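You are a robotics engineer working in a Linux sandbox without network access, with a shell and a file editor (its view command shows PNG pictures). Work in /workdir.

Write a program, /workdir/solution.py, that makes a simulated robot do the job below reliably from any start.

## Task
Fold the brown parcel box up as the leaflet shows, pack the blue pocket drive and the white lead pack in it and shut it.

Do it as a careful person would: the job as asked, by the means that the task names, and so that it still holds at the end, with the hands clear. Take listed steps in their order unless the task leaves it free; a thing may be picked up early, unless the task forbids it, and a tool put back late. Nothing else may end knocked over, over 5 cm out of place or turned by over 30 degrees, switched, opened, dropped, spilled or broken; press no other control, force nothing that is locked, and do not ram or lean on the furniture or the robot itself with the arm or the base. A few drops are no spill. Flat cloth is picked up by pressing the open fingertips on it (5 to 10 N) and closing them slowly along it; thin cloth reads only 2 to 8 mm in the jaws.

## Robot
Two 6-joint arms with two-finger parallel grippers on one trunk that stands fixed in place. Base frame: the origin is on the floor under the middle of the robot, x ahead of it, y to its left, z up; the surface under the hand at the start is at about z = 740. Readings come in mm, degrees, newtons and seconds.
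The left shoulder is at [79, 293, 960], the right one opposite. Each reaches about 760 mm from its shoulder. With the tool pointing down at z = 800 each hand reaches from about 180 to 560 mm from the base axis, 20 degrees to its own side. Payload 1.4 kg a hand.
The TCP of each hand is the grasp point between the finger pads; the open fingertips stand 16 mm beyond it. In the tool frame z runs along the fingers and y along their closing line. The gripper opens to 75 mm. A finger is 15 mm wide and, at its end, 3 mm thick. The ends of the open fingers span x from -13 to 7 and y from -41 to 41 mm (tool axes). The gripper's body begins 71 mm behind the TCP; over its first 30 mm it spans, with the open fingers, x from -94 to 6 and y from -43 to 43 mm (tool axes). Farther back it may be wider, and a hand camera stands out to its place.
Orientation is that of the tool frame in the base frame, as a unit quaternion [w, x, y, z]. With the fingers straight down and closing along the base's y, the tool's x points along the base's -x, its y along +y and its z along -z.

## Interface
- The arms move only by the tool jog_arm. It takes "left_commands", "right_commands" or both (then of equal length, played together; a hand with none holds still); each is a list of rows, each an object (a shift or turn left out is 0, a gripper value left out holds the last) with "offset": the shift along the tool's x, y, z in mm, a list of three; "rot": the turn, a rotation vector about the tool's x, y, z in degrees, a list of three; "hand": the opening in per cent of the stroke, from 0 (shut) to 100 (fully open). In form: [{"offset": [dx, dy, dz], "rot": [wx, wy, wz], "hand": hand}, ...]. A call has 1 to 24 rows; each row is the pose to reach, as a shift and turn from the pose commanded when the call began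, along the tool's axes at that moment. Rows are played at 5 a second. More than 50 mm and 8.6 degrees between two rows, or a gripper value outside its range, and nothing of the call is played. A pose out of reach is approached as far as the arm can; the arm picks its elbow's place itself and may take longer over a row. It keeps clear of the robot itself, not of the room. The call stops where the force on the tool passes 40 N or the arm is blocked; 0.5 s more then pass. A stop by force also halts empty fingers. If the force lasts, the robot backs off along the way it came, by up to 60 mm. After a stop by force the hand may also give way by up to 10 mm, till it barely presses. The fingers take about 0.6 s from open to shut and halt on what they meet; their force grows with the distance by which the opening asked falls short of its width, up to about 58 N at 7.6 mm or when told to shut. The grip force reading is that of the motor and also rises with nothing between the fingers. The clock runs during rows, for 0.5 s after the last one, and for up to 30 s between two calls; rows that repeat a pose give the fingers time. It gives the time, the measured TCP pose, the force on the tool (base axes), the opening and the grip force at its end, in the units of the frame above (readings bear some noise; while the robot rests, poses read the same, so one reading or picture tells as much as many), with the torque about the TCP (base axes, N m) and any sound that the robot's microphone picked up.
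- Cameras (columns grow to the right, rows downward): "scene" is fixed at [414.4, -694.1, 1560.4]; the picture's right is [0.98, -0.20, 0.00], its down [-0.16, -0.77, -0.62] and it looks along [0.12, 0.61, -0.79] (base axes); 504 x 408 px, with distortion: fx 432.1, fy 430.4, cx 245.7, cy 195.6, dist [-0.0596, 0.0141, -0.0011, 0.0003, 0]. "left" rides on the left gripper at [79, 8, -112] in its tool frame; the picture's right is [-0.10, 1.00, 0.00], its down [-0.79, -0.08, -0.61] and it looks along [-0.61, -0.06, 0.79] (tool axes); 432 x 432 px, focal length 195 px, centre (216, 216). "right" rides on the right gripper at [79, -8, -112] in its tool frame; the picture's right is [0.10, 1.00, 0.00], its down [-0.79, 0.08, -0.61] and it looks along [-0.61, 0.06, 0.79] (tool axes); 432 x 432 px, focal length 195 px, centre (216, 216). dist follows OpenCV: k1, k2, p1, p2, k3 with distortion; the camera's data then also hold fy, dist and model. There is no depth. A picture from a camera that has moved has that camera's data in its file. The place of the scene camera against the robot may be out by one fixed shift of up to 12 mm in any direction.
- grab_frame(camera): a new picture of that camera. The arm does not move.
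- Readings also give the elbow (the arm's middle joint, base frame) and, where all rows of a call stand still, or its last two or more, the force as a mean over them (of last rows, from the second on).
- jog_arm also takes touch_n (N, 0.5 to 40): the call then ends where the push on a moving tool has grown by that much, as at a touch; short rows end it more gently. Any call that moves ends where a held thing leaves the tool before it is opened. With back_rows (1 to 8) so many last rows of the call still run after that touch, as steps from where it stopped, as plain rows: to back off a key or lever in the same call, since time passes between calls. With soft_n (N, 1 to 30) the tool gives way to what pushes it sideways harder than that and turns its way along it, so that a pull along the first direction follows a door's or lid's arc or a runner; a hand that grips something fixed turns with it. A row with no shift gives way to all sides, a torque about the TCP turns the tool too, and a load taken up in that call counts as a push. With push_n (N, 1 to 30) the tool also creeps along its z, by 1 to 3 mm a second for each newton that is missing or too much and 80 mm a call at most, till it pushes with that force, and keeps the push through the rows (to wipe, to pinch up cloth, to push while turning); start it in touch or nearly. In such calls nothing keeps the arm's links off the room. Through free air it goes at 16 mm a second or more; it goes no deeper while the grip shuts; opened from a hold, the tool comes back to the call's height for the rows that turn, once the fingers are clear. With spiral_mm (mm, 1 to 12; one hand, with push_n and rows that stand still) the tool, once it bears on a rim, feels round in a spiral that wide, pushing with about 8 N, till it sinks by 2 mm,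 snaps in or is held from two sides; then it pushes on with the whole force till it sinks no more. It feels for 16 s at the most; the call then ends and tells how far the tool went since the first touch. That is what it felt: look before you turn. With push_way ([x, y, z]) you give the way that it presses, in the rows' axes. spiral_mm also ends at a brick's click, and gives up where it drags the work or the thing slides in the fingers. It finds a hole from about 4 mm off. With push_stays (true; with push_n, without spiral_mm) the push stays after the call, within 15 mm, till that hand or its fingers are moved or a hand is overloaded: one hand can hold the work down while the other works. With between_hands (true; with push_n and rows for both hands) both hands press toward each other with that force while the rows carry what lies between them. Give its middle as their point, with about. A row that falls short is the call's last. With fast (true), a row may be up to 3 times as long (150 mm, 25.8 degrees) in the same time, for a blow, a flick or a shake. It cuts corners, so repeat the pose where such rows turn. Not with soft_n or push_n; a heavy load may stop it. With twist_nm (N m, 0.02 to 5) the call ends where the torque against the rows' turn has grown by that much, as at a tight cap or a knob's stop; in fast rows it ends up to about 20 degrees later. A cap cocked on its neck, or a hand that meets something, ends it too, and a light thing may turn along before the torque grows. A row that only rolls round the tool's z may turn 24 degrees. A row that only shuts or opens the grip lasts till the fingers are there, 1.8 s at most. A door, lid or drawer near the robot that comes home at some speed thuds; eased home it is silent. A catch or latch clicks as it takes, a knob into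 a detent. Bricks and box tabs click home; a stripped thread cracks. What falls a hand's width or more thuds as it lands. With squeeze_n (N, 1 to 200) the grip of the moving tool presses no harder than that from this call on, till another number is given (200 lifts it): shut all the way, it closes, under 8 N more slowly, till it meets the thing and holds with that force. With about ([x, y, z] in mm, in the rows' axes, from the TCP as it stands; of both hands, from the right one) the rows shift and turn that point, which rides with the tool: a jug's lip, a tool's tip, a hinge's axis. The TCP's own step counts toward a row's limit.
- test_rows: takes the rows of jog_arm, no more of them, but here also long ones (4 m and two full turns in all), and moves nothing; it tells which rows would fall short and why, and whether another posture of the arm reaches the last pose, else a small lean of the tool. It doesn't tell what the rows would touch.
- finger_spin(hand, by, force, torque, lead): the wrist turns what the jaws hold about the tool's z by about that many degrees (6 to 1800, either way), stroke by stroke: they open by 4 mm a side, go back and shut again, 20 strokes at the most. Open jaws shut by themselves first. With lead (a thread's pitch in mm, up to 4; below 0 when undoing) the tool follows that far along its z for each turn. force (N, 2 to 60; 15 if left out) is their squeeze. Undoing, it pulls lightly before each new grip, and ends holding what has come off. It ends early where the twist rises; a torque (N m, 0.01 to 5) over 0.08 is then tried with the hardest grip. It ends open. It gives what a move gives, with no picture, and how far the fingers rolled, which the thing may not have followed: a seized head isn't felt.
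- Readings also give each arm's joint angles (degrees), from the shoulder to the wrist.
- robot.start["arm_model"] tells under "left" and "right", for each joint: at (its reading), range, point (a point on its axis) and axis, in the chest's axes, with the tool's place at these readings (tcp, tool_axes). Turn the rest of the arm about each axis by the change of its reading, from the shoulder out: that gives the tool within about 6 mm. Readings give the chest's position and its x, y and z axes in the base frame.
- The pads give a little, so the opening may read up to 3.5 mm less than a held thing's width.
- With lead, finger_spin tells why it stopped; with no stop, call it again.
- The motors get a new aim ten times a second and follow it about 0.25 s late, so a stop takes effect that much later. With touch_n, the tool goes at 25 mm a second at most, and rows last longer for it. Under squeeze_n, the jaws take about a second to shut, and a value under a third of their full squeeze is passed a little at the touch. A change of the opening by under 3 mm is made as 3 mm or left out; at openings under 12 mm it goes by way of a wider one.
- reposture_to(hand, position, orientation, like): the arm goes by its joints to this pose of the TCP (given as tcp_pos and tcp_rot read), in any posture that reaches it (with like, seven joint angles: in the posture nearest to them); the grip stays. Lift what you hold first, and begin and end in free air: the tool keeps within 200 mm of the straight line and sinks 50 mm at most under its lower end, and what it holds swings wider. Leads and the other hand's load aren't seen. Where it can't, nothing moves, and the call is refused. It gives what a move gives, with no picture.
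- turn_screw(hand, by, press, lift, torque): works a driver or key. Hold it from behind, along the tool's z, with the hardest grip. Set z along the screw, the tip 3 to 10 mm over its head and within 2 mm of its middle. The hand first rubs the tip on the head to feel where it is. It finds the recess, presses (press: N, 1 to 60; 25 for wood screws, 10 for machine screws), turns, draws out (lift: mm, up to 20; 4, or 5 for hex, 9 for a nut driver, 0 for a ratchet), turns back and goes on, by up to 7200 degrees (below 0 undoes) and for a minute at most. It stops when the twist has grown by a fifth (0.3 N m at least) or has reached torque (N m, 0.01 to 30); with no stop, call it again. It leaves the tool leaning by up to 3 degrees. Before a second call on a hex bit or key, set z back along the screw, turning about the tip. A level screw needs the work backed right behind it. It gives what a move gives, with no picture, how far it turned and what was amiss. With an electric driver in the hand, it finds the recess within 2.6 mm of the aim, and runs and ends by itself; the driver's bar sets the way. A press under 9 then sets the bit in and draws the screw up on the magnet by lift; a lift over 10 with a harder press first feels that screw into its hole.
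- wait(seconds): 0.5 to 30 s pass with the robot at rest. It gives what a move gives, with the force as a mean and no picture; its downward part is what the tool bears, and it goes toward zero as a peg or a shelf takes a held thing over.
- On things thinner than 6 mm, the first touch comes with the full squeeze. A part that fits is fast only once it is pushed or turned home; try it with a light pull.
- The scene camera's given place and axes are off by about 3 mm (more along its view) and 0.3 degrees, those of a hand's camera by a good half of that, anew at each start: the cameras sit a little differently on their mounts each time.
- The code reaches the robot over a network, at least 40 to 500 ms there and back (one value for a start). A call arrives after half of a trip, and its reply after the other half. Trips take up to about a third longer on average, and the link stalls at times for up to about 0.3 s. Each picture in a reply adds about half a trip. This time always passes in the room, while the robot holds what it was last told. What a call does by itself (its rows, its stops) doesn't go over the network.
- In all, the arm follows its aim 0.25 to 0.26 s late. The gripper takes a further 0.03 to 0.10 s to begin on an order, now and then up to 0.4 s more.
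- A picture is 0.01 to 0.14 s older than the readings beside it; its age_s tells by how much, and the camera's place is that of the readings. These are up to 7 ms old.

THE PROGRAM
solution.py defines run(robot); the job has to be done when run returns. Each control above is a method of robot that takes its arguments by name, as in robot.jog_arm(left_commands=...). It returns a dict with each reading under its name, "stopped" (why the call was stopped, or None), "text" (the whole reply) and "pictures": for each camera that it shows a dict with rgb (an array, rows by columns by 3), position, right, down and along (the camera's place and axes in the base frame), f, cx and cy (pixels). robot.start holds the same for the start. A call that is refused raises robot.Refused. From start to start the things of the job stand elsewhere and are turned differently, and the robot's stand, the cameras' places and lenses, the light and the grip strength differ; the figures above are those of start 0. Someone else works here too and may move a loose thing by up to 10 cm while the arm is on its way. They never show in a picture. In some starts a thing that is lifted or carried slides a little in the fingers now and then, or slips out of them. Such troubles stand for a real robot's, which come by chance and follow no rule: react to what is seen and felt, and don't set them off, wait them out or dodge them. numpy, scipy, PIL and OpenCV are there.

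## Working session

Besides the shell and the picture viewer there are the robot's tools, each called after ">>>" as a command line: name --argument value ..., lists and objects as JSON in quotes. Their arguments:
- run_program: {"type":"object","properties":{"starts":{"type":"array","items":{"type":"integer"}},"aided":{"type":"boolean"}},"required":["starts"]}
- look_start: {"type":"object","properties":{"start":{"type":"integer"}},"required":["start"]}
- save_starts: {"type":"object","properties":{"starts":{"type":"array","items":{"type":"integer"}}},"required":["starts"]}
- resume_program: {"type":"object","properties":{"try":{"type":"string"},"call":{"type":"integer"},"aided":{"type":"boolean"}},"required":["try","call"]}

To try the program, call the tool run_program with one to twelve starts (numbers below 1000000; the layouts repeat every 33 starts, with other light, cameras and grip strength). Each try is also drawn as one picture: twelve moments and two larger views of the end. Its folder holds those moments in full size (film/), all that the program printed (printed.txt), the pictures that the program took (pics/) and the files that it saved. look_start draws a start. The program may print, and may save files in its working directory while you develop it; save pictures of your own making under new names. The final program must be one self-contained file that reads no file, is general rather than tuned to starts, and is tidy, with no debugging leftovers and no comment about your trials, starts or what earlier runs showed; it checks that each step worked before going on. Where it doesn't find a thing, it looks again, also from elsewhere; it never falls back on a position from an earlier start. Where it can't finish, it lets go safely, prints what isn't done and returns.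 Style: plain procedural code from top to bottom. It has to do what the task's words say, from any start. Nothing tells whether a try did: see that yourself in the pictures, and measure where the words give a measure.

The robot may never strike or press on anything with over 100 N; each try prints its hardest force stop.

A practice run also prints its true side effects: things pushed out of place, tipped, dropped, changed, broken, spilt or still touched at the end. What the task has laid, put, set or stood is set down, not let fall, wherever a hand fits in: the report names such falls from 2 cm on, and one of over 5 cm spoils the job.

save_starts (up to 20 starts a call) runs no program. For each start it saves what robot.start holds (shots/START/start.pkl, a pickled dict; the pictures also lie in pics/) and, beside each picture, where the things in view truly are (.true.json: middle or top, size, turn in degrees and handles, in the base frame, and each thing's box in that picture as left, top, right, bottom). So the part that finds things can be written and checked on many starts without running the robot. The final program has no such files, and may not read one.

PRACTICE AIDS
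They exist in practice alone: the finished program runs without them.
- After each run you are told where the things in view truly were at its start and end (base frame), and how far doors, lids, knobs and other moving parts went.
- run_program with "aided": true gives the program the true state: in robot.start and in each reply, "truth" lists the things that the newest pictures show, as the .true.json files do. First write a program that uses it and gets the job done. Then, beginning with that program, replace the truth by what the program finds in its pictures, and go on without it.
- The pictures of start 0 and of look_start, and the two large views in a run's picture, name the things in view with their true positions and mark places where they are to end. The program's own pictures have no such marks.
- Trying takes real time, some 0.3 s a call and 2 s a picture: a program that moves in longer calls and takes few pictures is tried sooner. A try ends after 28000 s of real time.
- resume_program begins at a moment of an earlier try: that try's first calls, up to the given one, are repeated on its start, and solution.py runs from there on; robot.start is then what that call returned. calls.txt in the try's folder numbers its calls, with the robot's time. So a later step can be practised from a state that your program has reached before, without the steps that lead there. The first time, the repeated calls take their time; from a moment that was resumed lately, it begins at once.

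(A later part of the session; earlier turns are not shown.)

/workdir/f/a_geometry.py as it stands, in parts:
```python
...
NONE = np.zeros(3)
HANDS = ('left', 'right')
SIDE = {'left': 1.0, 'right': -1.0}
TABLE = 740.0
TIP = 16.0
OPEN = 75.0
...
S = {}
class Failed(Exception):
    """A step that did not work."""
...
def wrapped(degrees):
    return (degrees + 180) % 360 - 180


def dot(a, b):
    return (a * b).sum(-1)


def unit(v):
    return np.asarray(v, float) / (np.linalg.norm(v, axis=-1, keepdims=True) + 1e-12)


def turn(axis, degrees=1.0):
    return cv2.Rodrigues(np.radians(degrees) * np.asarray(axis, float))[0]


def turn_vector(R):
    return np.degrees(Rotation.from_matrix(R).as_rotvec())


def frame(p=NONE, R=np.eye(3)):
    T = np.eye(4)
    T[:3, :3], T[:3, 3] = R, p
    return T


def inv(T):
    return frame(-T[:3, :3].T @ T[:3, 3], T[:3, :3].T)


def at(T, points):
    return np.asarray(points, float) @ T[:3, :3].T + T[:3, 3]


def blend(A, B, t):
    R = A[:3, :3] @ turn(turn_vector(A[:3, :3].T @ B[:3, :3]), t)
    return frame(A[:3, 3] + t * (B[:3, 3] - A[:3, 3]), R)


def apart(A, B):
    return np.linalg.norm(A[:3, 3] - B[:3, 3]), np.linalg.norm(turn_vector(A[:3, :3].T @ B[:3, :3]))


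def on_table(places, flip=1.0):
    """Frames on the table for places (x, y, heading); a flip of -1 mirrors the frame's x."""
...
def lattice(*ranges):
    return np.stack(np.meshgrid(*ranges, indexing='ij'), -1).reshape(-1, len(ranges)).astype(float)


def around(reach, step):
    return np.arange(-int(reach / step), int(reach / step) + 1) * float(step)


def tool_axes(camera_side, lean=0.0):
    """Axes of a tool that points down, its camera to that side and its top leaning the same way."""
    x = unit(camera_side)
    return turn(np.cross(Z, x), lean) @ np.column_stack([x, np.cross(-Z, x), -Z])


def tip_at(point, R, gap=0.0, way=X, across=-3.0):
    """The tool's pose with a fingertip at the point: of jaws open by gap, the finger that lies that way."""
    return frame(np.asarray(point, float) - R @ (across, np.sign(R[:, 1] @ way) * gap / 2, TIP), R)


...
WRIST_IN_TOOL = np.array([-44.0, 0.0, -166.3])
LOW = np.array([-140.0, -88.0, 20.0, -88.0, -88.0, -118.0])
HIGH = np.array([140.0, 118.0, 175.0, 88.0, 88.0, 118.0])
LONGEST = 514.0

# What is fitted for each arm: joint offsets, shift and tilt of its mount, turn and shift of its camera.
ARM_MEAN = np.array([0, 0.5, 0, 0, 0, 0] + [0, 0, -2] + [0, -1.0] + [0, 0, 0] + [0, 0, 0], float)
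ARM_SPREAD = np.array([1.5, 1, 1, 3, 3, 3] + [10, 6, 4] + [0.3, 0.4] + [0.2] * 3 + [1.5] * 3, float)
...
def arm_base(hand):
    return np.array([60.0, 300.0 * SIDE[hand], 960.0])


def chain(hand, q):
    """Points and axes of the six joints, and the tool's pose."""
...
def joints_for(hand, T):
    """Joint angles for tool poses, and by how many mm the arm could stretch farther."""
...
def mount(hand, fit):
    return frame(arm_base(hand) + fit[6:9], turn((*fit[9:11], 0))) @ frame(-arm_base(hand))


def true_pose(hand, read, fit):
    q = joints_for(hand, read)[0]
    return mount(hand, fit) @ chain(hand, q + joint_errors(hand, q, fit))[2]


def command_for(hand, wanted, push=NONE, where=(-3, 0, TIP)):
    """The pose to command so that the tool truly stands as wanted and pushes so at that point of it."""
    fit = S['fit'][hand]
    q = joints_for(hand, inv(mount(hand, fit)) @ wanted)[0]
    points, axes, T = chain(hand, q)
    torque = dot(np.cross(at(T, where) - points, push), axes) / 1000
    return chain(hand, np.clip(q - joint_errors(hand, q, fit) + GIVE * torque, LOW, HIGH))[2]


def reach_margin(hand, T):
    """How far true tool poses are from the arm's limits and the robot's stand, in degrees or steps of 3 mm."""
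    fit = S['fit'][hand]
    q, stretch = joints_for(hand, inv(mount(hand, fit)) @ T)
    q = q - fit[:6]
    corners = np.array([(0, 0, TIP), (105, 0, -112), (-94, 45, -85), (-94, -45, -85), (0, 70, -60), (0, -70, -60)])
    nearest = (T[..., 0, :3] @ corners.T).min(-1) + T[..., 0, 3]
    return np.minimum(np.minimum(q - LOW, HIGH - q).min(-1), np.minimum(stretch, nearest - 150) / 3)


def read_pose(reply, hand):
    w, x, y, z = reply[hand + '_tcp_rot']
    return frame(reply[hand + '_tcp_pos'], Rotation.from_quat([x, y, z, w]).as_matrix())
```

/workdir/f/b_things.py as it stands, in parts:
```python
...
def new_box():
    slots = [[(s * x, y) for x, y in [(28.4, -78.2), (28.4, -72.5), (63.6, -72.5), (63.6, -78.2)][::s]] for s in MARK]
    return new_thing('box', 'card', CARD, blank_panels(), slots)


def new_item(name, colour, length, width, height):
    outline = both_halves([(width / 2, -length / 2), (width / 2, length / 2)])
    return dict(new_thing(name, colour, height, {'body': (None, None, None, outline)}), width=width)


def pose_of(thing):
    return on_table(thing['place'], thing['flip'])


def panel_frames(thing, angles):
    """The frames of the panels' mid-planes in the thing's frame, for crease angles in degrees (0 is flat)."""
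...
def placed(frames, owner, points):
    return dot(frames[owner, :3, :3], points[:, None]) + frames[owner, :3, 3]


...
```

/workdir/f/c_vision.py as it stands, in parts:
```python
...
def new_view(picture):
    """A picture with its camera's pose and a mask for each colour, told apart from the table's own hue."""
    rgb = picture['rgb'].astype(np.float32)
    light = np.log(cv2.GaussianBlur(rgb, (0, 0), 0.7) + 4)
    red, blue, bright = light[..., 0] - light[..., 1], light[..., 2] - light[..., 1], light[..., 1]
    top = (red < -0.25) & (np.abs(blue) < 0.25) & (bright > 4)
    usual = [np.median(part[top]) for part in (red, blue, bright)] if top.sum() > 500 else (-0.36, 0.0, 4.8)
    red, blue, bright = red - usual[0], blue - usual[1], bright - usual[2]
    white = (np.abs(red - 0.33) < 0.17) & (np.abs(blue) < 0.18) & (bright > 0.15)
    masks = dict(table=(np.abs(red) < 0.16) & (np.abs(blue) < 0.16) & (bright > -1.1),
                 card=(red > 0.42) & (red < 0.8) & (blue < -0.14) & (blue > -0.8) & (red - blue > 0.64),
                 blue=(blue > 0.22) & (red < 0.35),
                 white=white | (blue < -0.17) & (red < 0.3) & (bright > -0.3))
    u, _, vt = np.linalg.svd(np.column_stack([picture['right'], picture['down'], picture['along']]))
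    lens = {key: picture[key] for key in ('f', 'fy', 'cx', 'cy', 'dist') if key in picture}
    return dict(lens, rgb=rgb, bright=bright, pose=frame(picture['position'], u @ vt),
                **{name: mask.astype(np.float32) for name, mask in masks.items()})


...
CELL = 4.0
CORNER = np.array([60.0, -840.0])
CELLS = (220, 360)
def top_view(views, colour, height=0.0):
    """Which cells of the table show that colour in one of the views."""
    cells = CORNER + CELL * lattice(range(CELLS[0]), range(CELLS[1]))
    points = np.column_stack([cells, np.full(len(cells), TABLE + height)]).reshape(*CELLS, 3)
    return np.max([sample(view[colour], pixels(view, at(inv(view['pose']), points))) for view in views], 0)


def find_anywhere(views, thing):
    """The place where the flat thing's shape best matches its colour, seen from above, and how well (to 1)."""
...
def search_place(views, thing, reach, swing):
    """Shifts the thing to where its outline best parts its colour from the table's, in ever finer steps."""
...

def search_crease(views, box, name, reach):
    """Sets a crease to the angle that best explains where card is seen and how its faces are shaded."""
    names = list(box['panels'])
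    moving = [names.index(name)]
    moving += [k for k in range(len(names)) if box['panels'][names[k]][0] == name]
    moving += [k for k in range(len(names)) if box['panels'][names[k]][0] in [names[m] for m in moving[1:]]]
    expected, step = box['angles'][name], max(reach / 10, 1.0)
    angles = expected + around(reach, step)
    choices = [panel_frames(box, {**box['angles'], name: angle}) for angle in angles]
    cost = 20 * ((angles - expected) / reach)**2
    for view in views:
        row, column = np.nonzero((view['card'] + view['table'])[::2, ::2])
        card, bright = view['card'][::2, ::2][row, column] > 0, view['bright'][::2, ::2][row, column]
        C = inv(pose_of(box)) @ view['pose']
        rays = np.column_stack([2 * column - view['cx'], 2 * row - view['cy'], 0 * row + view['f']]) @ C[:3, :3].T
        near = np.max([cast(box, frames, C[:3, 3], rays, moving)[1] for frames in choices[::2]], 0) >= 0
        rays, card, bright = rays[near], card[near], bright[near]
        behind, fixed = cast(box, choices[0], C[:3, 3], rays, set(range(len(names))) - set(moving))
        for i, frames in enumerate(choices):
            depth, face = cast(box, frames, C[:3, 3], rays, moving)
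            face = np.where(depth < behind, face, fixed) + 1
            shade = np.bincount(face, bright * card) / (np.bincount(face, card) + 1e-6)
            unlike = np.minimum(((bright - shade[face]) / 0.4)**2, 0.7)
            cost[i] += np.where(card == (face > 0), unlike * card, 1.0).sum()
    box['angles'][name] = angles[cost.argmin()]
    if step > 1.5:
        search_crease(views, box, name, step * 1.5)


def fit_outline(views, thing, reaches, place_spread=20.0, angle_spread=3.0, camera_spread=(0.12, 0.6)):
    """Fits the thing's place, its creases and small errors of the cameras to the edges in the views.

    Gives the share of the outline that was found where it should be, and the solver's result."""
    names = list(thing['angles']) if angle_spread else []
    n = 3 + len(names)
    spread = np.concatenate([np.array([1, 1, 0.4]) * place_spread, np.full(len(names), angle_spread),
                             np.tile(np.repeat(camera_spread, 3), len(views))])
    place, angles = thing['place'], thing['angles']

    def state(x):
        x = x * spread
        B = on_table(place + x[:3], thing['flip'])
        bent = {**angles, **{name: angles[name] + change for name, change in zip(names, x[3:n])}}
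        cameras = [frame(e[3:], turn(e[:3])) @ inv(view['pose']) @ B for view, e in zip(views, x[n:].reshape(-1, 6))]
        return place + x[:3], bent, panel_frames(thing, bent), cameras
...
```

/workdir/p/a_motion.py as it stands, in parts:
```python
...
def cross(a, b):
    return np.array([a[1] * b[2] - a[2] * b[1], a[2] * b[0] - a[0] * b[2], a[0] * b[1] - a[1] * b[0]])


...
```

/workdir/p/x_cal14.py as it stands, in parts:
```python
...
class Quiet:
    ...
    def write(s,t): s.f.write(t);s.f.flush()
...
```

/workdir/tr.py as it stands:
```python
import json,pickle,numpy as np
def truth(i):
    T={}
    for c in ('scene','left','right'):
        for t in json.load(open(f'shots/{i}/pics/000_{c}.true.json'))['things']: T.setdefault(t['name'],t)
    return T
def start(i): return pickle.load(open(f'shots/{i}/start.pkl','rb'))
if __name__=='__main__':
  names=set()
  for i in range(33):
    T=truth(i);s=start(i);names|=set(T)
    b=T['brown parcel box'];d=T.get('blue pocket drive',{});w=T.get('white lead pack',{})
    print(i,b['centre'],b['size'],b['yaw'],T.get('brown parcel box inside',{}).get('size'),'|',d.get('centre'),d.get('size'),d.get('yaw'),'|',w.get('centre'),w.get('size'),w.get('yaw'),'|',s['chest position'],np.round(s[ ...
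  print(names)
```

```bash
cd /workdir; python3 - <<'E'
s=open('f/c_vision.py').read()
s=s.replace("""    masks = dict(table=(np.abs(red) < 0.16) & (np.abs(blue) < 0.16) & (bright > -1.1),
                 card=(red > 0.42) & (red < 0.8) & (blue < -0.14) & (blue > -0.8) & (red - blue > 0.64),
                 blue=(blue > 0.22) & (red < 0.35),
                 white=white | (blue < -0.17) & (red < 0.3) & (bright > -0.3))
""","""    green = (blue < -0.17) & (red < 0.3) & (bright > -0.3)
    drive = ((blue > 0.22) & (red < 0.35) & (bright > -1.5)).astype(np.uint8)
    for patch in cv2.findContours(drive, cv2.RETR_EXTERNAL, cv2.CHAIN_APPROX_SIMPLE)[0]:
        cv2.fillConvexPoly(drive, cv2.convexHull(patch), 1)
    masks = dict(table=(np.abs(red) < 0.16) & (np.abs(blue) < 0.16) & (bright > -1.1),
                 card=(red > 0.42) & (red < 0.8) & (blue < -0.14) & (blue > -0.8) & (red - blue > 0.64),
                 blue=drive, white=(white | green) & (drive == 0))
""")
s=s.replace("def search_crease(views, box, name, reach):","def search_crease(views, box, name, low, high):")
s=s.replace("""    expected, step = box['angles'][name], max(reach / 10, 1.0)
    angles = expected + around(reach, step)
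""","""    angles, step = np.linspace(low, high, min(21, int(high - low) + 2), retstep=True)
""")
s=s.replace("cost = 20 * ((angles - expected) / reach)**2","cost = 0.01 * (angles - box['angles'][name])**2")
s=s.replace("search_crease(views, box, name, step * 1.5)","search_crease(views, box, name, box['angles'][name] - step, box['angles'][name] + step)")
s=s.replace("""def fit_outline(views, thing, reaches, place_spread=20.0, angle_spread=3.0, camera_spread=(0.12, 0.6)):
    \"\"\"Fits the thing's place, its creases and small errors of the cameras to the edges in the views.

    Gives the share of the outline that was found where it should be, and the solver's result.\"\"\"
    names = list(thing['angles']) if angle_spread else []
    n = 3 + len(names)
    spread = np.concatenate([np.array([1, 1, 0.4]) * place_spread, np.full(len(names), angle_spread),
""","""def fit_outline(views, thing, reaches, loose=None, place_spread=20.0, camera_spread=(0.12, 0.6)):
    \"\"\"Fits the thing's place, the loose creases (name: spread) and the cameras' errors to the edges in the views.

    Gives the share of the outline that lies where it should, the thing's pose in each camera, and the slopes.\"\"\"
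    names = list(loose or {})
    n = 3 + len(names)
    spread = np.concatenate([np.array([1, 1, 0.4]) * place_spread, [loose[name] for name in names],
""")
open('f/c_vision.py','w').write(s)
s=open('f/a_geometry.py').read()
s=s.replace('''def tip_at(point, R, gap=0.0, way=X, across=-3.0):
    """The tool's pose with a fingertip at the point: of jaws open by gap, the finger that lies that way."""
    return frame(np.asarray(point, float) - R @ (across, np.sign(R[:, 1] @ way) * gap / 2, TIP), R)
''','''def touch(point, R, gap=0.0, push=NONE, way=X, across=-3.0, jaws=None):
    """A waypoint: of jaws open by gap, the fingertip that lies that way is at the point and pushes so there."""
    point = np.asarray(point, float)
    pose = frame(point - R @ (across, np.sign(R[:, 1] @ way) * gap / 2, TIP), R)
    return dict(pose=pose, jaws=gap if jaws is None else jaws, push=np.asarray(push, float), point=point)


def moved(T, waypoint):
    """The waypoint carried along by T; a mirroring T swaps the fingers."""
    pose = T @ waypoint['pose'] @ np.diag([1, np.sign(np.linalg.det(T)), 1, 1])
    return dict(waypoint, pose=pose, push=T[:3, :3] @ waypoint['push'], point=at(T, waypoint['point']))


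def beside(waypoint, shift, jaws=None):
    """The waypoint shifted, with no push."""
    return dict(moved(frame(shift), waypoint), push=NONE, jaws=waypoint['jaws'] if jaws is None else jaws)
''')
s=s.replace('''def command_for(hand, wanted, push=NONE, where=(-3, 0, TIP)):
    """The pose to command so that the tool truly stands as wanted and pushes so at that point of it."""
    fit = S['fit'][hand]
    q = joints_for(hand, inv(mount(hand, fit)) @ wanted)[0]
    points, axes, T = chain(hand, q)
    torque = dot(np.cross(at(T, where) - points, push), axes) / 1000
''','''def command_for(hand, waypoint):
    """The pose to command so that the soft arm truly stands at the waypoint and pushes as it says."""
    fit = S['fit'][hand]
    back = inv(mount(hand, fit))
    q = joints_for(hand, back @ waypoint['pose'])[0]
    points, axes, _ = chain(hand, q)
    torque = dot(np.cross(at(back, waypoint['point']) - points, waypoint['push']), axes) / 1000
''')
s=s.replace('''    corners = np.array([(0, 0, TIP), (105, 0, -112), (-94, 45, -85), (-94, -45, -85), (0, 70, -60), (0, -70, -60)])
    nearest = (T[..., 0, :3] @ corners.T).min(-1) + T[..., 0, 3]
    return np.minimum(np.minimum(q - LOW, HIGH - q).min(-1), np.minimum(stretch, nearest - 150) / 3)
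''','''    nearest = (T[..., 0, :3] @ TOOL_CORNERS.T).min(-1) + T[..., 0, 3]
    return np.minimum(np.minimum(q - LOW, HIGH - q).min(-1), np.minimum(stretch, nearest - STAND) / 3)
''')
s=s.replace("LONGEST = 514.0\n","""LONGEST, STAND = 514.0, 150.0
TOOL_CORNERS = np.array([(105, 0, -112), (-94, 45, -85), (-94, -45, -85), (0, 70, -60), (0, -70, -60)])
""")
s=s.replace("LOW = np.array([-140.0, -88.0, 20.0,","LOW = np.array([-140.0, -88.0, 16.0,")
open('f/a_geometry.py','w').write(s)
E
cat > f/d_motion.py <<'E'
# ---------------------------------------------------------------- moving

def call(name, **arguments):
    try:
        reply = getattr(S['robot'], name)(**arguments)
    except S['robot'].Refused as refusal:
        raise Failed(f'a call was refused ({refusal})')
    if name != 'grab_frame':
        S['reply'] = reply
    S['clicks'] += str(reply.get('heard', '')).count('click')
    return reply


def play(moves, mm=40.0, rest=1, **options):
    """Runs the hands through their lists of (commanded pose, jaws) together, in rows of mm at the most."""
    rows = {hand: [(S['command'][hand], S['jaws'][hand])] for hand in moves}
    for i in range(max(map(len, moves.values())) + rest):
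        legs = {hand: (rows[hand][-1], path[min(i, len(path) - 1)]) for hand, path in moves.items()}
        n = int(max(max(np.divide(apart(a[0], b[0]), (mm, 8.2))) for a, b in legs.values())) + 1
        for hand, (a, b) in legs.items():
            rows[hand] += [(blend(a[0], b[0], t), a[1] + t * (b[1] - a[1])) for t in np.arange(1, n + 1) / n]
    rows = {hand: path[1:] for hand, path in rows.items()}
    while all(rows.values()):
        for hand, path in rows.items():
            steps = [(inv(S['command'][hand]) @ T, jaws) for T, jaws in path[:24]]
            options[hand + '_commands'] = [dict(offset=D[:3, 3].tolist(), rot=turn_vector(D[:3, :3]).tolist(),
                                                hand=float(np.clip(100 * jaws / OPEN, 0, 100))) for D, jaws in steps]
        reply = call('jog_arm', **options)
        stop = reply['stopped'] or ''
        row = re.search(r'row (\d+)', stop)
        done = int(row.group(1)) if row else len(steps)
        short = max([0.0] + [float(n) for n in re.findall(r'short by ([\d.]+) mm', reply['text'])])
        for hand, path in rows.items():
            S['command'][hand], S['jaws'][hand] = path[done - 1]
            if stop or short > 10 or 'push_n' in options:
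                S['command'][hand] = read_pose(reply, hand)
            rows[hand] = path[done:] or (path[-1:] if stop else [])
        if short > 10:
            raise Failed('a pose was out of reach')
        if stop and ('left the tool' not in stop or S['carrying']):
            raise Failed(stop)


def follow(paths, mm=40.0, rest=1, **options):
    """Runs the hands through waypoints given in the box's frame."""
    B = pose_of(S['box'])
    follow_in_room({hand: [moved(B, point) for point in path] for hand, path in paths.items()}, mm, rest, **options)


def follow_in_room(paths, mm=40.0, rest=1, **options):
    play({hand: [(command_for(hand, point), point['jaws']) for point in path] for hand, path in paths.items()},
         mm, rest, **options)


def trust_reading(hand):
    """In free air the hand stands near its command; where it does not, the command is not what it was taken for."""
    read = read_pose(S['reply'], hand)
    distance, angle = apart(read, S['command'][hand])
    if distance > 5 or angle > 1.5:
        S['command'][hand] = read


def travel(hand, waypoint):
    """Goes through free air to a waypoint in the room: by the joints, and without sinking on the way."""
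    for _ in range(2):
        trust_reading(hand)
        ends = [S['command'][hand], command_for(hand, waypoint)]
        if max(apart(*ends)) < 0.5 and S['jaws'][hand] == waypoint['jaws']:
            return
        start, end = (joints_for(hand, T)[0] for T in ends)
        n = int(max(np.abs(end - start).max() / 6, apart(*ends)[0] / 40)) + 2
        poses = [chain(hand, q)[2] for q in np.linspace(start, end, n)]
        for T, z in zip(poses, np.linspace(ends[0][2, 3], ends[1][2, 3], n)):
            T[2, 3] = max(T[2, 3], z)
        play({hand: [(T, waypoint['jaws']) for T in poses[1:]]}, 49)


def go_to(hand, waypoint):
    travel(hand, moved(pose_of(S['box']), waypoint))


def hand_now(hand):
    """The waypoint at which the hand stands."""
    T = true_pose(hand, read_pose(S['reply'], hand), S['fit'][hand])
    return touch(at(T, (-3, 0, TIP)), T[:3, :3], jaws=S['jaws'][hand])


def rise(hand, height):
    here = hand_now(hand)
    if here['point'][2] < TABLE + height - 5:
        follow_in_room({hand: [beside(here, Z * (TABLE + height - here['point'][2]))]}, 30)


def free_height():
    """A height at which a hand passes over all of the box."""
    box = S['box']
    return max(110.0, placed(panel_frames(box, box['angles']), box['owner'], box['points'])[:, 2].max() + 40)


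def park(hand):
    spot = touch((300, 380 * SIDE[hand], TABLE + 190), tool_axes((-1, SIDE[hand], 0)), jaws=OPEN)
    if np.linalg.norm(hand_now(hand)['point'] - spot['point']) > 30:
        rise(hand, min(free_height(), 190))
        travel(hand, spot)


def other(hand):
    return HANDS[hand == 'left']


def back_off():
    """After a step went wrong: eases each hand's push, opens its fingers and draws it out along them."""
    S['carrying'] = False
    for hand in HANDS:
        here = hand_now(hand)
        jaws = min(S['reply'][hand + '_finger_gap'] + 12, OPEN)
        try:
            if here['point'][2] < TABLE + 100:
                out = unit(Z - here['pose'][:3, 2])
                follow_in_room({hand: [beside(here, out * d, jaws) for d in (0, 0, 0, 0, 10, 100)]}, 15)
            trust_reading(hand)
        except Failed as trouble:
            print(f'The {hand} hand did not get clear: {trouble}.')


def until(what, done, act, tries):
    """Acts and looks again till the step is seen to be done."""
    for left in range(tries, -1, -1):
        try:
            if done():
                return
            if left:
                act()
        except Failed as trouble:
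            print(f'{what}: {trouble}.')
            back_off()
    raise Failed(what + ' did not work')
E
cat > f/e_look.py <<'E'
# ---------------------------------------------------------------- looking

def camera_at(hand, read, fit):
    return true_pose(hand, read, fit) @ S['camera'][hand] @ frame(fit[14:17], turn(fit[11:14]))


def shoot(camera):
    view = new_view(call('grab_frame', camera=camera)['pictures'][camera])
    if camera == 'scene':
        return dict(view, pose=S['camera']['scene'])
    read = view['pose'] @ inv(S['camera'][camera])
    return dict(view, hand=camera, read=read, pose=camera_at(camera, read, S['fit'][camera]))


def view_from(hand, point, side, height):
    """Takes a picture with the fingers over the point and the camera on that side, or from as near as the arm gets."""
    toward = unit((arm_base(hand) - point) * (1, 1, 0))
    options = [touch((*(point + shift * toward)[:2], TABLE + height), tool_axes(unit(side) + swing * toward, lean), jaws=OPEN)
               for shift in (0, 30, 60, 100, 150, 200, -40, -80) for swing in (0, 0.4, 1, 3) for lean in (22, 10, 32)]
    margins = reach_margin(hand, np.array([option['pose'] for option in options]))
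    rise(hand, min(height, free_height()))
    travel(hand, options[np.minimum(margins, 4).argmax()])
    return shoot(hand)


def find_blank():
    """Finds the flat blank with the scene camera, looking again with the arms drawn back where it is not clear."""
    box = S['box']
    for hand in (None,) + HANDS:
        if hand:
            park(hand)
        view = shoot('scene')
        box['place'], match = find_anywhere([view], box)
        if match > 0.4 and fit_outline([view], box, (6, 3, 3))[0] > 0.7:
            return view
    raise Failed('the blank was not found')


def calibration_poses(hand, count):
    """Poses from which the hand's camera sees the blank, as unlike one another in their joint angles as can be."""
    B, options = pose_of(S['box']), []
    for aim, swing, lean, roll, distance in lattice((-110, 0, 110, 210), range(0, 360, 30), (-20, 0, 20, 35),
                                                    (-30, 0, 30), (210, 260)):
        R = turn(Z, swing) @ turn(X, roll) @ tool_axes(X, lean)
        T = frame(at(B, (0, aim, 0)) - R @ (S['camera'][hand][:3, 3] + distance * unit((-0.15, 0, 1))), R)
        if at(T, (0, 0, TIP))[2] > TABLE + 65 and max(T[0, 3] - 20, at(T, WRIST_IN_TOOL)[0]) < min(B[0, 3] + 40, 500):
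            options.append(T)
    options = np.array(options)
    options = options[(reach_margin(hand, options) > 8) & (options[:, 0, 3] > 260)]
    q = joints_for(hand, options)[0] * (2, 1, 1, 1, 1.5, 0.6)
    chosen = [np.linalg.norm(q - q.mean(0), axis=1).argmin()]
    while len(chosen) < count:
        chosen.append(np.linalg.norm(q[:, None] - q[chosen], axis=2).min(1).argmax())
    chosen[1:] = sorted(chosen[1:], key=lambda k: q[k, 5])
    return [touch(at(T, (-3, 0, TIP)), T[:3, :3], jaws=OPEN) for T in options[chosen]]


def sight_blank(view, rough):
    """The blank's pose as the camera sees it, with the weights of its six parts; None where it is not seen well."""
    blank = dict(S['box'])
    search_place([view], blank, 80 if rough else 24, 12 if rough else 4)
    match, (V,), slopes = fit_outline([view], blank, (16, 10, 6, 3, 3) if rough else (8, 4, 3), None, 0.01, (5, 15))
    slopes = slopes[:, 3:]
    if match < 0.8 or len(slopes) < 60:
        return None
    spread, axes = np.linalg.eigh(np.linalg.inv(slopes.T @ slopes) * 0.25 + np.diag([0.1**2] * 3 + [0.5**2] * 3))
    return dict(hand=view['hand'], read=view['read'], V=V, weights=(axes / np.sqrt(spread)).T)


def fit_arms(sightings, rough_place):
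    """Fits both arms' errors and the blank's place to all sightings of it; gives how badly each one fits."""
    spread = np.concatenate([ARM_SPREAD, ARM_SPREAD, (8, 8, 0.5)])
    mean = np.concatenate([ARM_MEAN, ARM_MEAN, rough_place])

    def parts(x):
        values = mean + x * spread
        return dict(left=values[:17], right=values[17:34]), values[34:]

    def misfit(x):
        fits, place = parts(x)
        errors = []
        for one in sightings:
            E = inv(camera_at(one['hand'], one['read'], fits[one['hand']])) @ on_table(place) @ inv(one['V'])
            errors.append(one['weights'] @ np.concatenate([turn_vector(E[:3, :3]), E[:3, 3]]))
        return np.concatenate(errors + [x])

    start = (np.concatenate([S['fit']['left'], S['fit']['right'], S['box']['place']]) - mean) / spread
    result = least_squares(misfit, least_squares(misfit, start, max_nfev=3).x, loss='soft_l1', f_scale=2, max_nfev=8)
    S['fit'], S['box']['place'] = parts(result.x)
    return np.linalg.norm(result.fun[:6 * len(sightings)].reshape(-1, 6), axis=1)


def calibrate():
    """Learns where the hands truly are from pictures of the flat blank, which must lie still meanwhile."""
    box, sightings = S['box'], []
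    find_blank()
    rough_place = box['place']
    for hand in HANDS[::-1]:
        park(other(hand))
        for waypoint in calibration_poses(hand, 8):
            travel(hand, waypoint)
            known = sum(one['hand'] == hand for one in sightings)
            S['views'].append(shoot(hand))
            sighting = sight_blank(S['views'][-1], known < 3)
            if sighting:
                sightings.append(sighting)
                misfits = fit_arms(sightings, rough_place)
        park(hand)
        if sum(one['hand'] == hand for one in sightings) < 5:
            raise Failed(f'the {hand} camera saw too little of the blank')
    blank, view = dict(box, place=rough_place), shoot('scene')
    if fit_outline([view], blank, (6, 3))[0] < 0.6 or np.abs(blank['place'] - rough_place).max() > 4 or misfits.max() > 12:
        raise Failed('the blank was moved')
    S['camera']['scene'] = on_table(box['place']) @ inv(on_table(blank['place'])) @ S['camera']['scene']
    S['views'].append(dict(view, pose=S['camera']['scene']))
    S['calibrated'] = True


def follow_box(views, creases, reach):
    """Updates the box's place and those creases (name: least and greatest angle) from the views, if they fit."""
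    box = dict(S['box'], angles=dict(S['box']['angles']))
    search_place(views, box, reach, reach / 3)
    fit_outline(views, box, (5,), {name: 8.0 if name in creases else 2.0 for name in box['angles']})
    box['angles'] = dict(S['box']['angles'])
    for name, (low, high) in creases.items():
        search_crease(views, box, name, low, high)
    match = fit_outline(views, box, (4, 3), {name: 3.0 if name in creases else 1.5 for name in box['angles']})[0]
    if match > 0.78:
        S['box']['place'] = box['place']
        S['box']['angles'].update({name: box['angles'][name] for name in creases})
    return match > 0.78


def view_of_box(hand, y):
    B = pose_of(S['box'])
    return view_from(hand, at(B, (0, y, 0)), B[:3, 1] * (1 if hand == S['back hand'] else -1), free_height())


def look_at_box(spots, creases=None):
    """Looks from the spots (hand: y on the box); where the box is not found, from farther off and all around."""
    creases = creases or {}
    views = [view_of_box(hand, y) for hand, y in spots.items()]
    if follow_box(views, creases, 32):
        return
    for hand in HANDS:
        park(hand)
    B = pose_of(S['box'])
    views = [shoot('scene')] + [view_from(hand, B[:3, 3] + 170 * SIDE[hand] * Y, SIDE[hand] * Y, 200) for hand in HANDS]
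    search_place(views, S['box'], 130, 45)
    for hand in HANDS:
        park(hand)
    everything = {name: (angle - 20, angle + 20) for name, angle in S['box']['angles'].items() if angle > 5}
    if not follow_box(views[1:] + [view_of_box(hand, y) for hand, y in spots.items()], {**everything, **creases}, 32):
        raise Failed('the box was not made out')


SURVEY = [('left', (420, 330)), ('left', (440, 130)), ('right', (420, -130)), ('right', (420, -400))]


def survey_view(hand, spot):
    return view_from(hand, np.array([*spot, TABLE]), SIDE[hand] * Y, 200)


def spot_item(item, views):
    """Takes the item's place from the view that shows it best, if one does."""
    place, match = max((find_anywhere([view], item) for view in views), key=lambda found: found[1])
    item['place'] = place if match > 0.55 else None
    return match > 0.55


def find_item(item):
    """Looks for an item, on the table or on the card, from one spot after another."""
    for hand, spot in SURVEY[:2] + [('left', (520, 200)), ('left', (330, 230)), ('left', (420, 0))] + SURVEY[2:]:
        park(other(hand))
        views = [survey_view(hand, spot), shoot('scene')]
        if spot_item(item, [dict(view, table=view['table'] + view['card']) for view in views]):
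            return
    raise Failed(f"the {item['name']} was not found")


def survey():
    """Finds the items, and charts how far each cell is from the table's rim and from what stands on the table."""
    for view in S['views']:
        if 'hand' in view:
            view['pose'] = camera_at(view['hand'], view['read'], S['fit'][view['hand']])
    views = []
    for hand, spot in SURVEY:
        park(other(hand))
        views.append(survey_view(hand, spot))
    free = (top_view(S['views'] + views, 'table') > 0.7).astype(np.uint8)
    for item in S['items']:
        if not spot_item(item, views[:2] + S['views'][-1:]):
            find_item(item)
    for thing in [S['box']] + S['items']:
        cells = (at(pose_of(thing), thing['points'])[:, :2] - CORNER) / CELL
        for k in range(len(thing['panels'])):
            cv2.fillConvexPoly(free, cv2.convexHull(cells[thing['owner'] == k, ::-1].astype(np.int32)), 1)
    free = cv2.morphologyEx(cv2.morphologyEx(free, cv2.MORPH_CLOSE, np.ones((9, 9))), cv2.MORPH_OPEN, np.ones((9, 9)))
    in_front = (free.cumsum(0) == 0) & (free.sum(0) > 25)
    for name, inside in (('footing', free), ('room', free | in_front)):
        inward, outward = (cv2.distanceTransform(part, cv2.DIST_L2, 5) for part in (inside, 1 - inside))
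        S[name] = (inward - outward) * CELL
    S['views'] = []


def charted(name, points):
    cell = np.clip((points[..., :2] - CORNER) / CELL + 0.5, 0, np.array(CELLS) - 1).astype(int)
    return S[name][cell[..., 0], cell[..., 1]]
E
cat > f/z_run.py <<'E'
def begin(robot):
    cameras = {name: new_view(picture)['pose'] for name, picture in robot.start['pictures'].items()}
    poses = {hand: read_pose(robot.start, hand) for hand in HANDS}
    S.clear()
    S.update(robot=robot, reply=robot.start, command=poses, jaws={hand: OPEN for hand in HANDS},
             fit={hand: ARM_MEAN for hand in HANDS}, camera={hand: inv(poses[hand]) @ cameras[hand] for hand in HANDS},
             box=new_box(), views=[], clicks=0, carrying=False, calibrated=False,
             items=[new_item('lead pack', 'white', 100, 50, 20), new_item('pocket drive', 'blue', 98, 54, 17)])
    S['camera']['scene'] = cameras['scene']


def look_around():
    until('Calibrating the arms', lambda: S['calibrated'], calibrate, 3)
    survey()


STEPS = [look_around]


def run(robot):
    begin(robot)
    for step in STEPS:
        step()
E
cat > f/x_dev.py <<'E'
# ---- dev hooks (not part of the final program)
import pickle,time,zlib,base64,traceback,os
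np.set_printoptions(suppress=True,linewidth=220,precision=1)
_f=open('out.txt','w');_p=print
def print(*a): _p(*a,file=_f,flush=True)
SHORT={'right side':'side+','left side':'side-','right front ear':'front ear+','left front ear':'front ear-','right back ear':'back ear+','left back ear':'back ear-','front wall':'front','wall top':'top','inner wall':'inner','back wall':'back','lid':'lid','lid flap':'flap','right lid wing':'wing+','left lid wing':'wing-'}
D=dict(n=0,calls=[],shots=[],A={},P={},off=np.zeros(3))
def _truth(r):
    for t in r.get('truth') or []:
        if 'now' in t:
            n=SHORT.get(t['name'][17:],t['name'])
            D['A'][n]=t['now']
        elif 'centre' in t: D['P'][t['name']]=np.array([*t['centre'][:2],t['yaw'],t['centre'][2]-740,t.get('tilt',0)])
def TA():
    sw=str.maketrans('+-','-+') if S['box']['flip']<0 else {}
    return {k.translate(sw):v for k,v in D['A'].items()}
def ab(n): return n.replace('front ear','fe').replace('back ear','be').replace('side','s').replace('wing','w').replace('front','F').replace('inner','I').replace('top','T').replace('back','B').replace('lid','L').replace('flap','fl')
def state_line(only=None): return ' '.join(f'{ab(k)}{v:.0f}' if k[-1] not in '+-' else f'{ab(k)}:{v:.0f}' for k,v in sorted(TA().items()) if abs(v)>1.5 and (only is None or only(k)))
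_call=call
def call(name,**a):
    r=_call(name,**a);D['n']+=1;_truth(r)
    if name=='grab_frame':
        D['shots'].append(dict(n=D['n'],cam=a['camera'],pic=r['pictures'][a['camera']],A=TA(),P=dict(D['P']),fit=dict(S['fit']),camera=dict(S['camera']),place=S['box']['place'],angles=dict(S['box']['angles']),flip=S['box']['flip']))
    else:
        import sys;fr=sys._getframe(1);who=[]
        while fr:
            if fr.f_code.co_name not in('play','follow','follow_in_room','until','<lambda>','run','<listcomp>','<dictcomp>','_run','w'): who.append(fr.f_code.co_name+':'+str(fr.f_lineno))
            if fr.f_code.co_name=='run': break
            fr=fr.f_back
        B=pose_of(S['box']) if S['box']['place'] is not None else np.eye(4);tips={}
        for h in HANDS:
            if h+'_commands' in a: tips[h]=(at(inv(B),hand_now(h)['point']),B[:3,:3].T@r[h+'_contact_force'],r[h+'_finger_gap'],r[h+'_grasp_force'])
        odd=[l[:200] for l in r['text'].split('\n') if 'reach' in l or 'stopped' in l or 'heard' in l]
        D['calls'].append(dict(n=D['n'],t=r['time_s'],who=who[:3],tips=tips,A=TA(),P=dict(D['P']),odd=odd,place=S['box']['place']))
        if odd: print('  !!',D['n'],who[:2],odd)
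    return r
def perr(thing,name,half=False):
    if name not in D['P']: return ''
    e=thing['place']-D['P'][name][:3]
    e[2]=wrapped(2*(e[2]-90))/2 if half else wrapped(e[2])
    return e
_follow_box=follow_box
def follow_box(views,creases,reach):
    ok=_follow_box(views,creases,reach);A=TA();b=S['box']
    print(D['n'],'t%.0f'%S['reply']['time_s'],'look' if ok else 'LOOK FAILED',b['place'].round().astype(int),'err',perr(b,'brown parcel box')-D['off'] if A else '',' '.join(f"{ab(k)}={b['angles'][k]:.0f}({A.get(k,0):.0f})" for k in creases))
    return ok
_fit_arms=fit_arms
def fit_arms(s,r):
    D['mis']=_fit_arms(s,r);D['sight']=s;return D['mis']
_calibrate=calibrate
def calibrate():
    try: _calibrate()
    finally:
        if D['P']: D['off']=perr(S['box'],'brown parcel box')
        print('calibrated t',S['reply']['time_s'],'off',D['off'],'n',''.join(o['hand'][0] for o in D.get('sight',[])),'mis',D.get('mis',np.zeros(1)).round())
def save_state(k):
    st={key:v for key,v in S.items() if key not in('robot','reply','views')}
    pickle.dump(dict(S=st,k=k,n=D['n'],off=D['off'],t=S['reply']['time_s']),open(f'state{k}.pkl','wb'))
def run(robot):
    begin(robot);_truth(robot.start);k0=0;t0=time.time()
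    try:
        if RESUME:
            R=pickle.loads(zlib.decompress(base64.b64decode(RESUME)));S.update(R['S']);k0=R['k'];D['n']=R['n'];D['off']=R['off']
        for k,step in enumerate(STEPS):
            if k<k0: continue
            if k>=STOP: break
            save_state(k);print('==',k,step.__name__,'call',D['n'],'t',S['reply']['time_s'],state_line());step()
        else: k+=1
        save_state(k);print('END t',S['reply']['time_s'],state_line(),{n[:5]:p for n,p in D['P'].items()})
    except Exception:
        print(traceback.format_exc()[-900:],state_line())
    print('real',round(time.time()-t0))
    pickle.dump(D['shots'],open('shots.pkl','wb'));pickle.dump(D['calls'],open('calls.pkl','wb'))
E
cat > mk.py <<'E'
# mk.py [final] [stop=K] [res=RUNDIR:K] : build solution.py from f/
import sys,glob,pickle,zlib,base64,py_compile
a=dict(x.split('=') if '=' in x else (x,1) for x in sys.argv[1:])
parts=[p for p in sorted(glob.glob('/workdir/f/*.py')) if '/x_' not in p]
s='\n\n\n'.join(open(p).read().rstrip() for p in parts)+'\n'
if 'final' not in a:
    R=None
    if 'res' in a:
        d,k=a['res'].split(':');d=glob.glob(f'/workdir/runs/{d}*')[0];raw=open(f'{d}/state{k}.pkl','rb').read();R=base64.b64encode(zlib.compress(raw)).decode()
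        st=pickle.loads(raw);print('resume',d.split('/')[-1],'call',st['n'],'t',st['t'],[l for l in open(d+'/calls.txt') if l.startswith(f"{st['n']} ")])
    s+='\n\n'+open('/workdir/f/x_dev.py').read()+f"\nSTOP={a.get('stop',99)}\nRESUME={R!r}\n"
    if 'extra' in a: s+=open(f"/workdir/f/x_{a['extra']}.py").read()
open('/workdir/solution.py','w').write(s);py_compile.compile('/workdir/solution.py',doraise=True)
E
python3 mk.py
```

```text
(no output)
```

```bash
cd /workdir; cat > t3.py <<'E'
import time
from tr import *
import glob
for f in sorted(glob.glob('f/*.py')):
    if '/x_' not in f: exec(open(f).read())
np.set_printoptions(suppress=True,linewidth=200,precision=0)
class R: pass
for i in (0,2,3,16,26,19):
    r=R();r.start=start(i);begin(r);b=truth(i)['brown parcel box'];S['box']['place']=np.array([*b['centre'][:2],b['yaw']])
    for h in HANDS:
        t0=time.time();P=calibration_poses(h,8)
        if i in(0,26):
            for p in P: print('  ',p['point'],at(p['pose'],WRIST_IN_TOOL),at(p['pose'],(79,0,-112)),joints_for(h,p['pose'])[0])
        print(i,h,np.array([p['point'] for p in P]).min(0),np.array([p['point'] for p in P]).max(0),round(time.time()-t0,1))
for h in HANDS:
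    spot = touch((300, 380 * SIDE[h], TABLE + 190), tool_axes((-1, SIDE[h], 0)), jaws=OPEN);print(joints_for(h,spot['pose']),reach_margin(h,spot['pose']))
P=np.array([[read_pose(start(i),h)[:3,3] for h in HANDS] for i in range(33)]);print(P.min(0),P.max(0))
E
python3 t3.py
```

```text
   [515.   7. 870.] [ 453.   42. 1043.] [393.  77. 928.] [-33.  38.  80.  27.  -2.  -3.]
   [504.  78. 836.] [426. 179. 972.] [430.  44. 964.] [ -18.   29.  114.    3.   10. -106.]
   [ 503. -124.  836.] [486.   3. 972.] [ 423. -116.  964.] [-35.  56.  64.  28.  17. -94.]
   [ 439. -189.  856.] [ 334. -150. 1006.] [ 303. -234.  906.] [-59.  56.  56.  37. -34. -89.]
   [ 459. -191.  818.] [419. -86. 968.] [504. -55. 868.] [-47.  57.  64.  20.  25.  74.]
   [ 400. -212.  829.] [ 273. -195.  965.] [ 391. -132.  957.] [-67.  64.  51.  38. -23.  84.]
   [449.   2. 829.] [322.  20. 965.] [441.  83. 957.] [-47.  30. 114.   3. -13. 102.]
   [510.  62. 850.] [470. 167. 999.] [555. 198. 900.] [-18.  36.  93.  30.  40. 104.]
0 left [ 400. -212.  818.] [515.  78. 870.] 0.1
   [ 499. -214.  834.] [ 428. -214. 1007.] [ 359. -214.  892.] [ 13.  23. 113.  10.   7.  11.]
   [449. -15. 828.] [322. -33. 964.] [440. -96. 956.] [  46.   28.  117.    1.   12. -103.]
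   [507. -36. 818.] [ 468. -141.  967.] [ 552. -172.  868.] [  21.   40.   94.   22.  -39. -100.]
   [ 399. -315.  849.] [ 289. -334.  999.] [ 304. -423.  899.] [ -8.  -5. 151.  -5. -22. -70.]
   [ 477. -388.  856.] [ 459. -499. 1006.] [ 369. -484.  906.] [-26.  45.  75.  63. -45. -48.]
   [468. -29. 828.] [389.  72. 964.] [394. -62. 956.] [ 48.  59.  58.  59.  35. -37.]
   [ 397. -369.  835.] [ 278. -417.  971.] [ 349. -303.  963.] [-28.   5. 147.  -3. -19.  92.]
   [ 487. -281.  870.] [ 487. -210. 1043.] [ 487. -141.  928.] [ 12.  42.  70.  76.  34. 104.]
0 right [ 397. -388.  818.] [507. -15. 870.] 0.1
2 left [ 279. -197.  818.] [352. 181. 871.] 0.1
2 right [ 279. -314.  817.] [371.  45. 870.] 0.1
3 left [ 359. -147.  829.] [488.  67. 871.] 0.1
3 right [ 384. -405.  818.] [525.  19. 845.] 0.1
16 left [ 435. -193.  828.] [510.  78. 870.] 0.1
16 right [ 410. -418.  827.] [504.  29. 875.] 0.1
   [ 411. -148.  870.] [ 376.  -86. 1043.] [341. -26. 928.] [-51.  45.  68.  32.   5.   8.]
   [440. -81. 837.] [422.  45. 973.] [359. -73. 965.] [-35.  39.  95.  14.  17. -95.]
   [ 375. -147.  857.] [ 270. -107. 1007.] [ 239. -192.  907.] [-63.  40.  85.  27. -36. -93.]
   [ 399. -119.  857.] [ 328.  -33. 1007.] [258. -91. 907.] [-51.  31. 102.   3. -11. -56.]
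   [ 356. -180.  849.] [ 245. -162.  998.] [260. -73. 899.] [-68.  48.  75.  22. -29.  11.]
   [ 366. -138.  849.] [279. -67. 998.] [337.   2. 899.] [-59.  32. 103.  -0.  -3.  42.]
   [ 404. -110.  854.] [ 378.  -18. 1014.] [485. -10. 933.] [-45.  38.  86.  32.  27. 105.]
   [ 331. -224.  828.] [ 230. -146.  964.] [ 364. -150.  957.] [-69.  46.  85.  14.  -9. 108.]
26 left [ 331. -224.  828.] [440. -81. 870.] 0.1
   [ 415. -396.  832.] [ 394. -385. 1017.] [ 310. -336.  924.] [-14.  18. 116.  27.   5.  15.]
   [ 432. -184.  876.] [ 444. -204. 1061.] [ 493. -288.  968.] [  14.   31.   84.   70.  -19. -107.]
   [ 311. -389.  849.] [ 201. -407.  999.] [ 216. -496.  899.] [-37. -18. 157.  16. -38. -98.]
   [ 384. -180.  817.] [ 298. -251.  967.] [ 355. -321.  868.] [ 12.   4. 150. -11. -29. -79.]
   [ 344. -133.  827.] [225. -85. 964.] [ 296. -199.  956.] [ 52.  12. 139.   8.  30. -68.]
   [ 325. -576.  835.] [ 247. -676.  971.] [ 251. -542.  964.] [-64.  43.  86.  58. -35.  19.]
   [ 462. -129.  817.] [444. -19. 967.] [355. -34. 868.] [36. 58. 59. 74. 44. 61.]
   [ 402. -195.  825.] [ 291. -177.  975.] [306. -88. 875.] [ 28.   7. 144.  -2.  34.  88.]
26 right [ 311. -576.  817.] [ 462. -129.  876.] 0.1
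19 left [300. -92. 828.] [408. 216. 876.] 0.1
19 right [ 300. -258.  827.] [413.  76. 862.] 0.1
(array([ 11.,   1., 111.,  68.,  -0.,  56.]), np.float64(173.97275125063356)) 19.97878604880728
(array([-11.,   1., 111.,  68.,  -0., -56.]), np.float64(173.97275125063356)) 19.97878604880728
[[ 206.   90.  950.]
 [ 252. -515.  950.]] [[ 356.  568. 1025.]
 [ 375.  -36. 1020.]]
```

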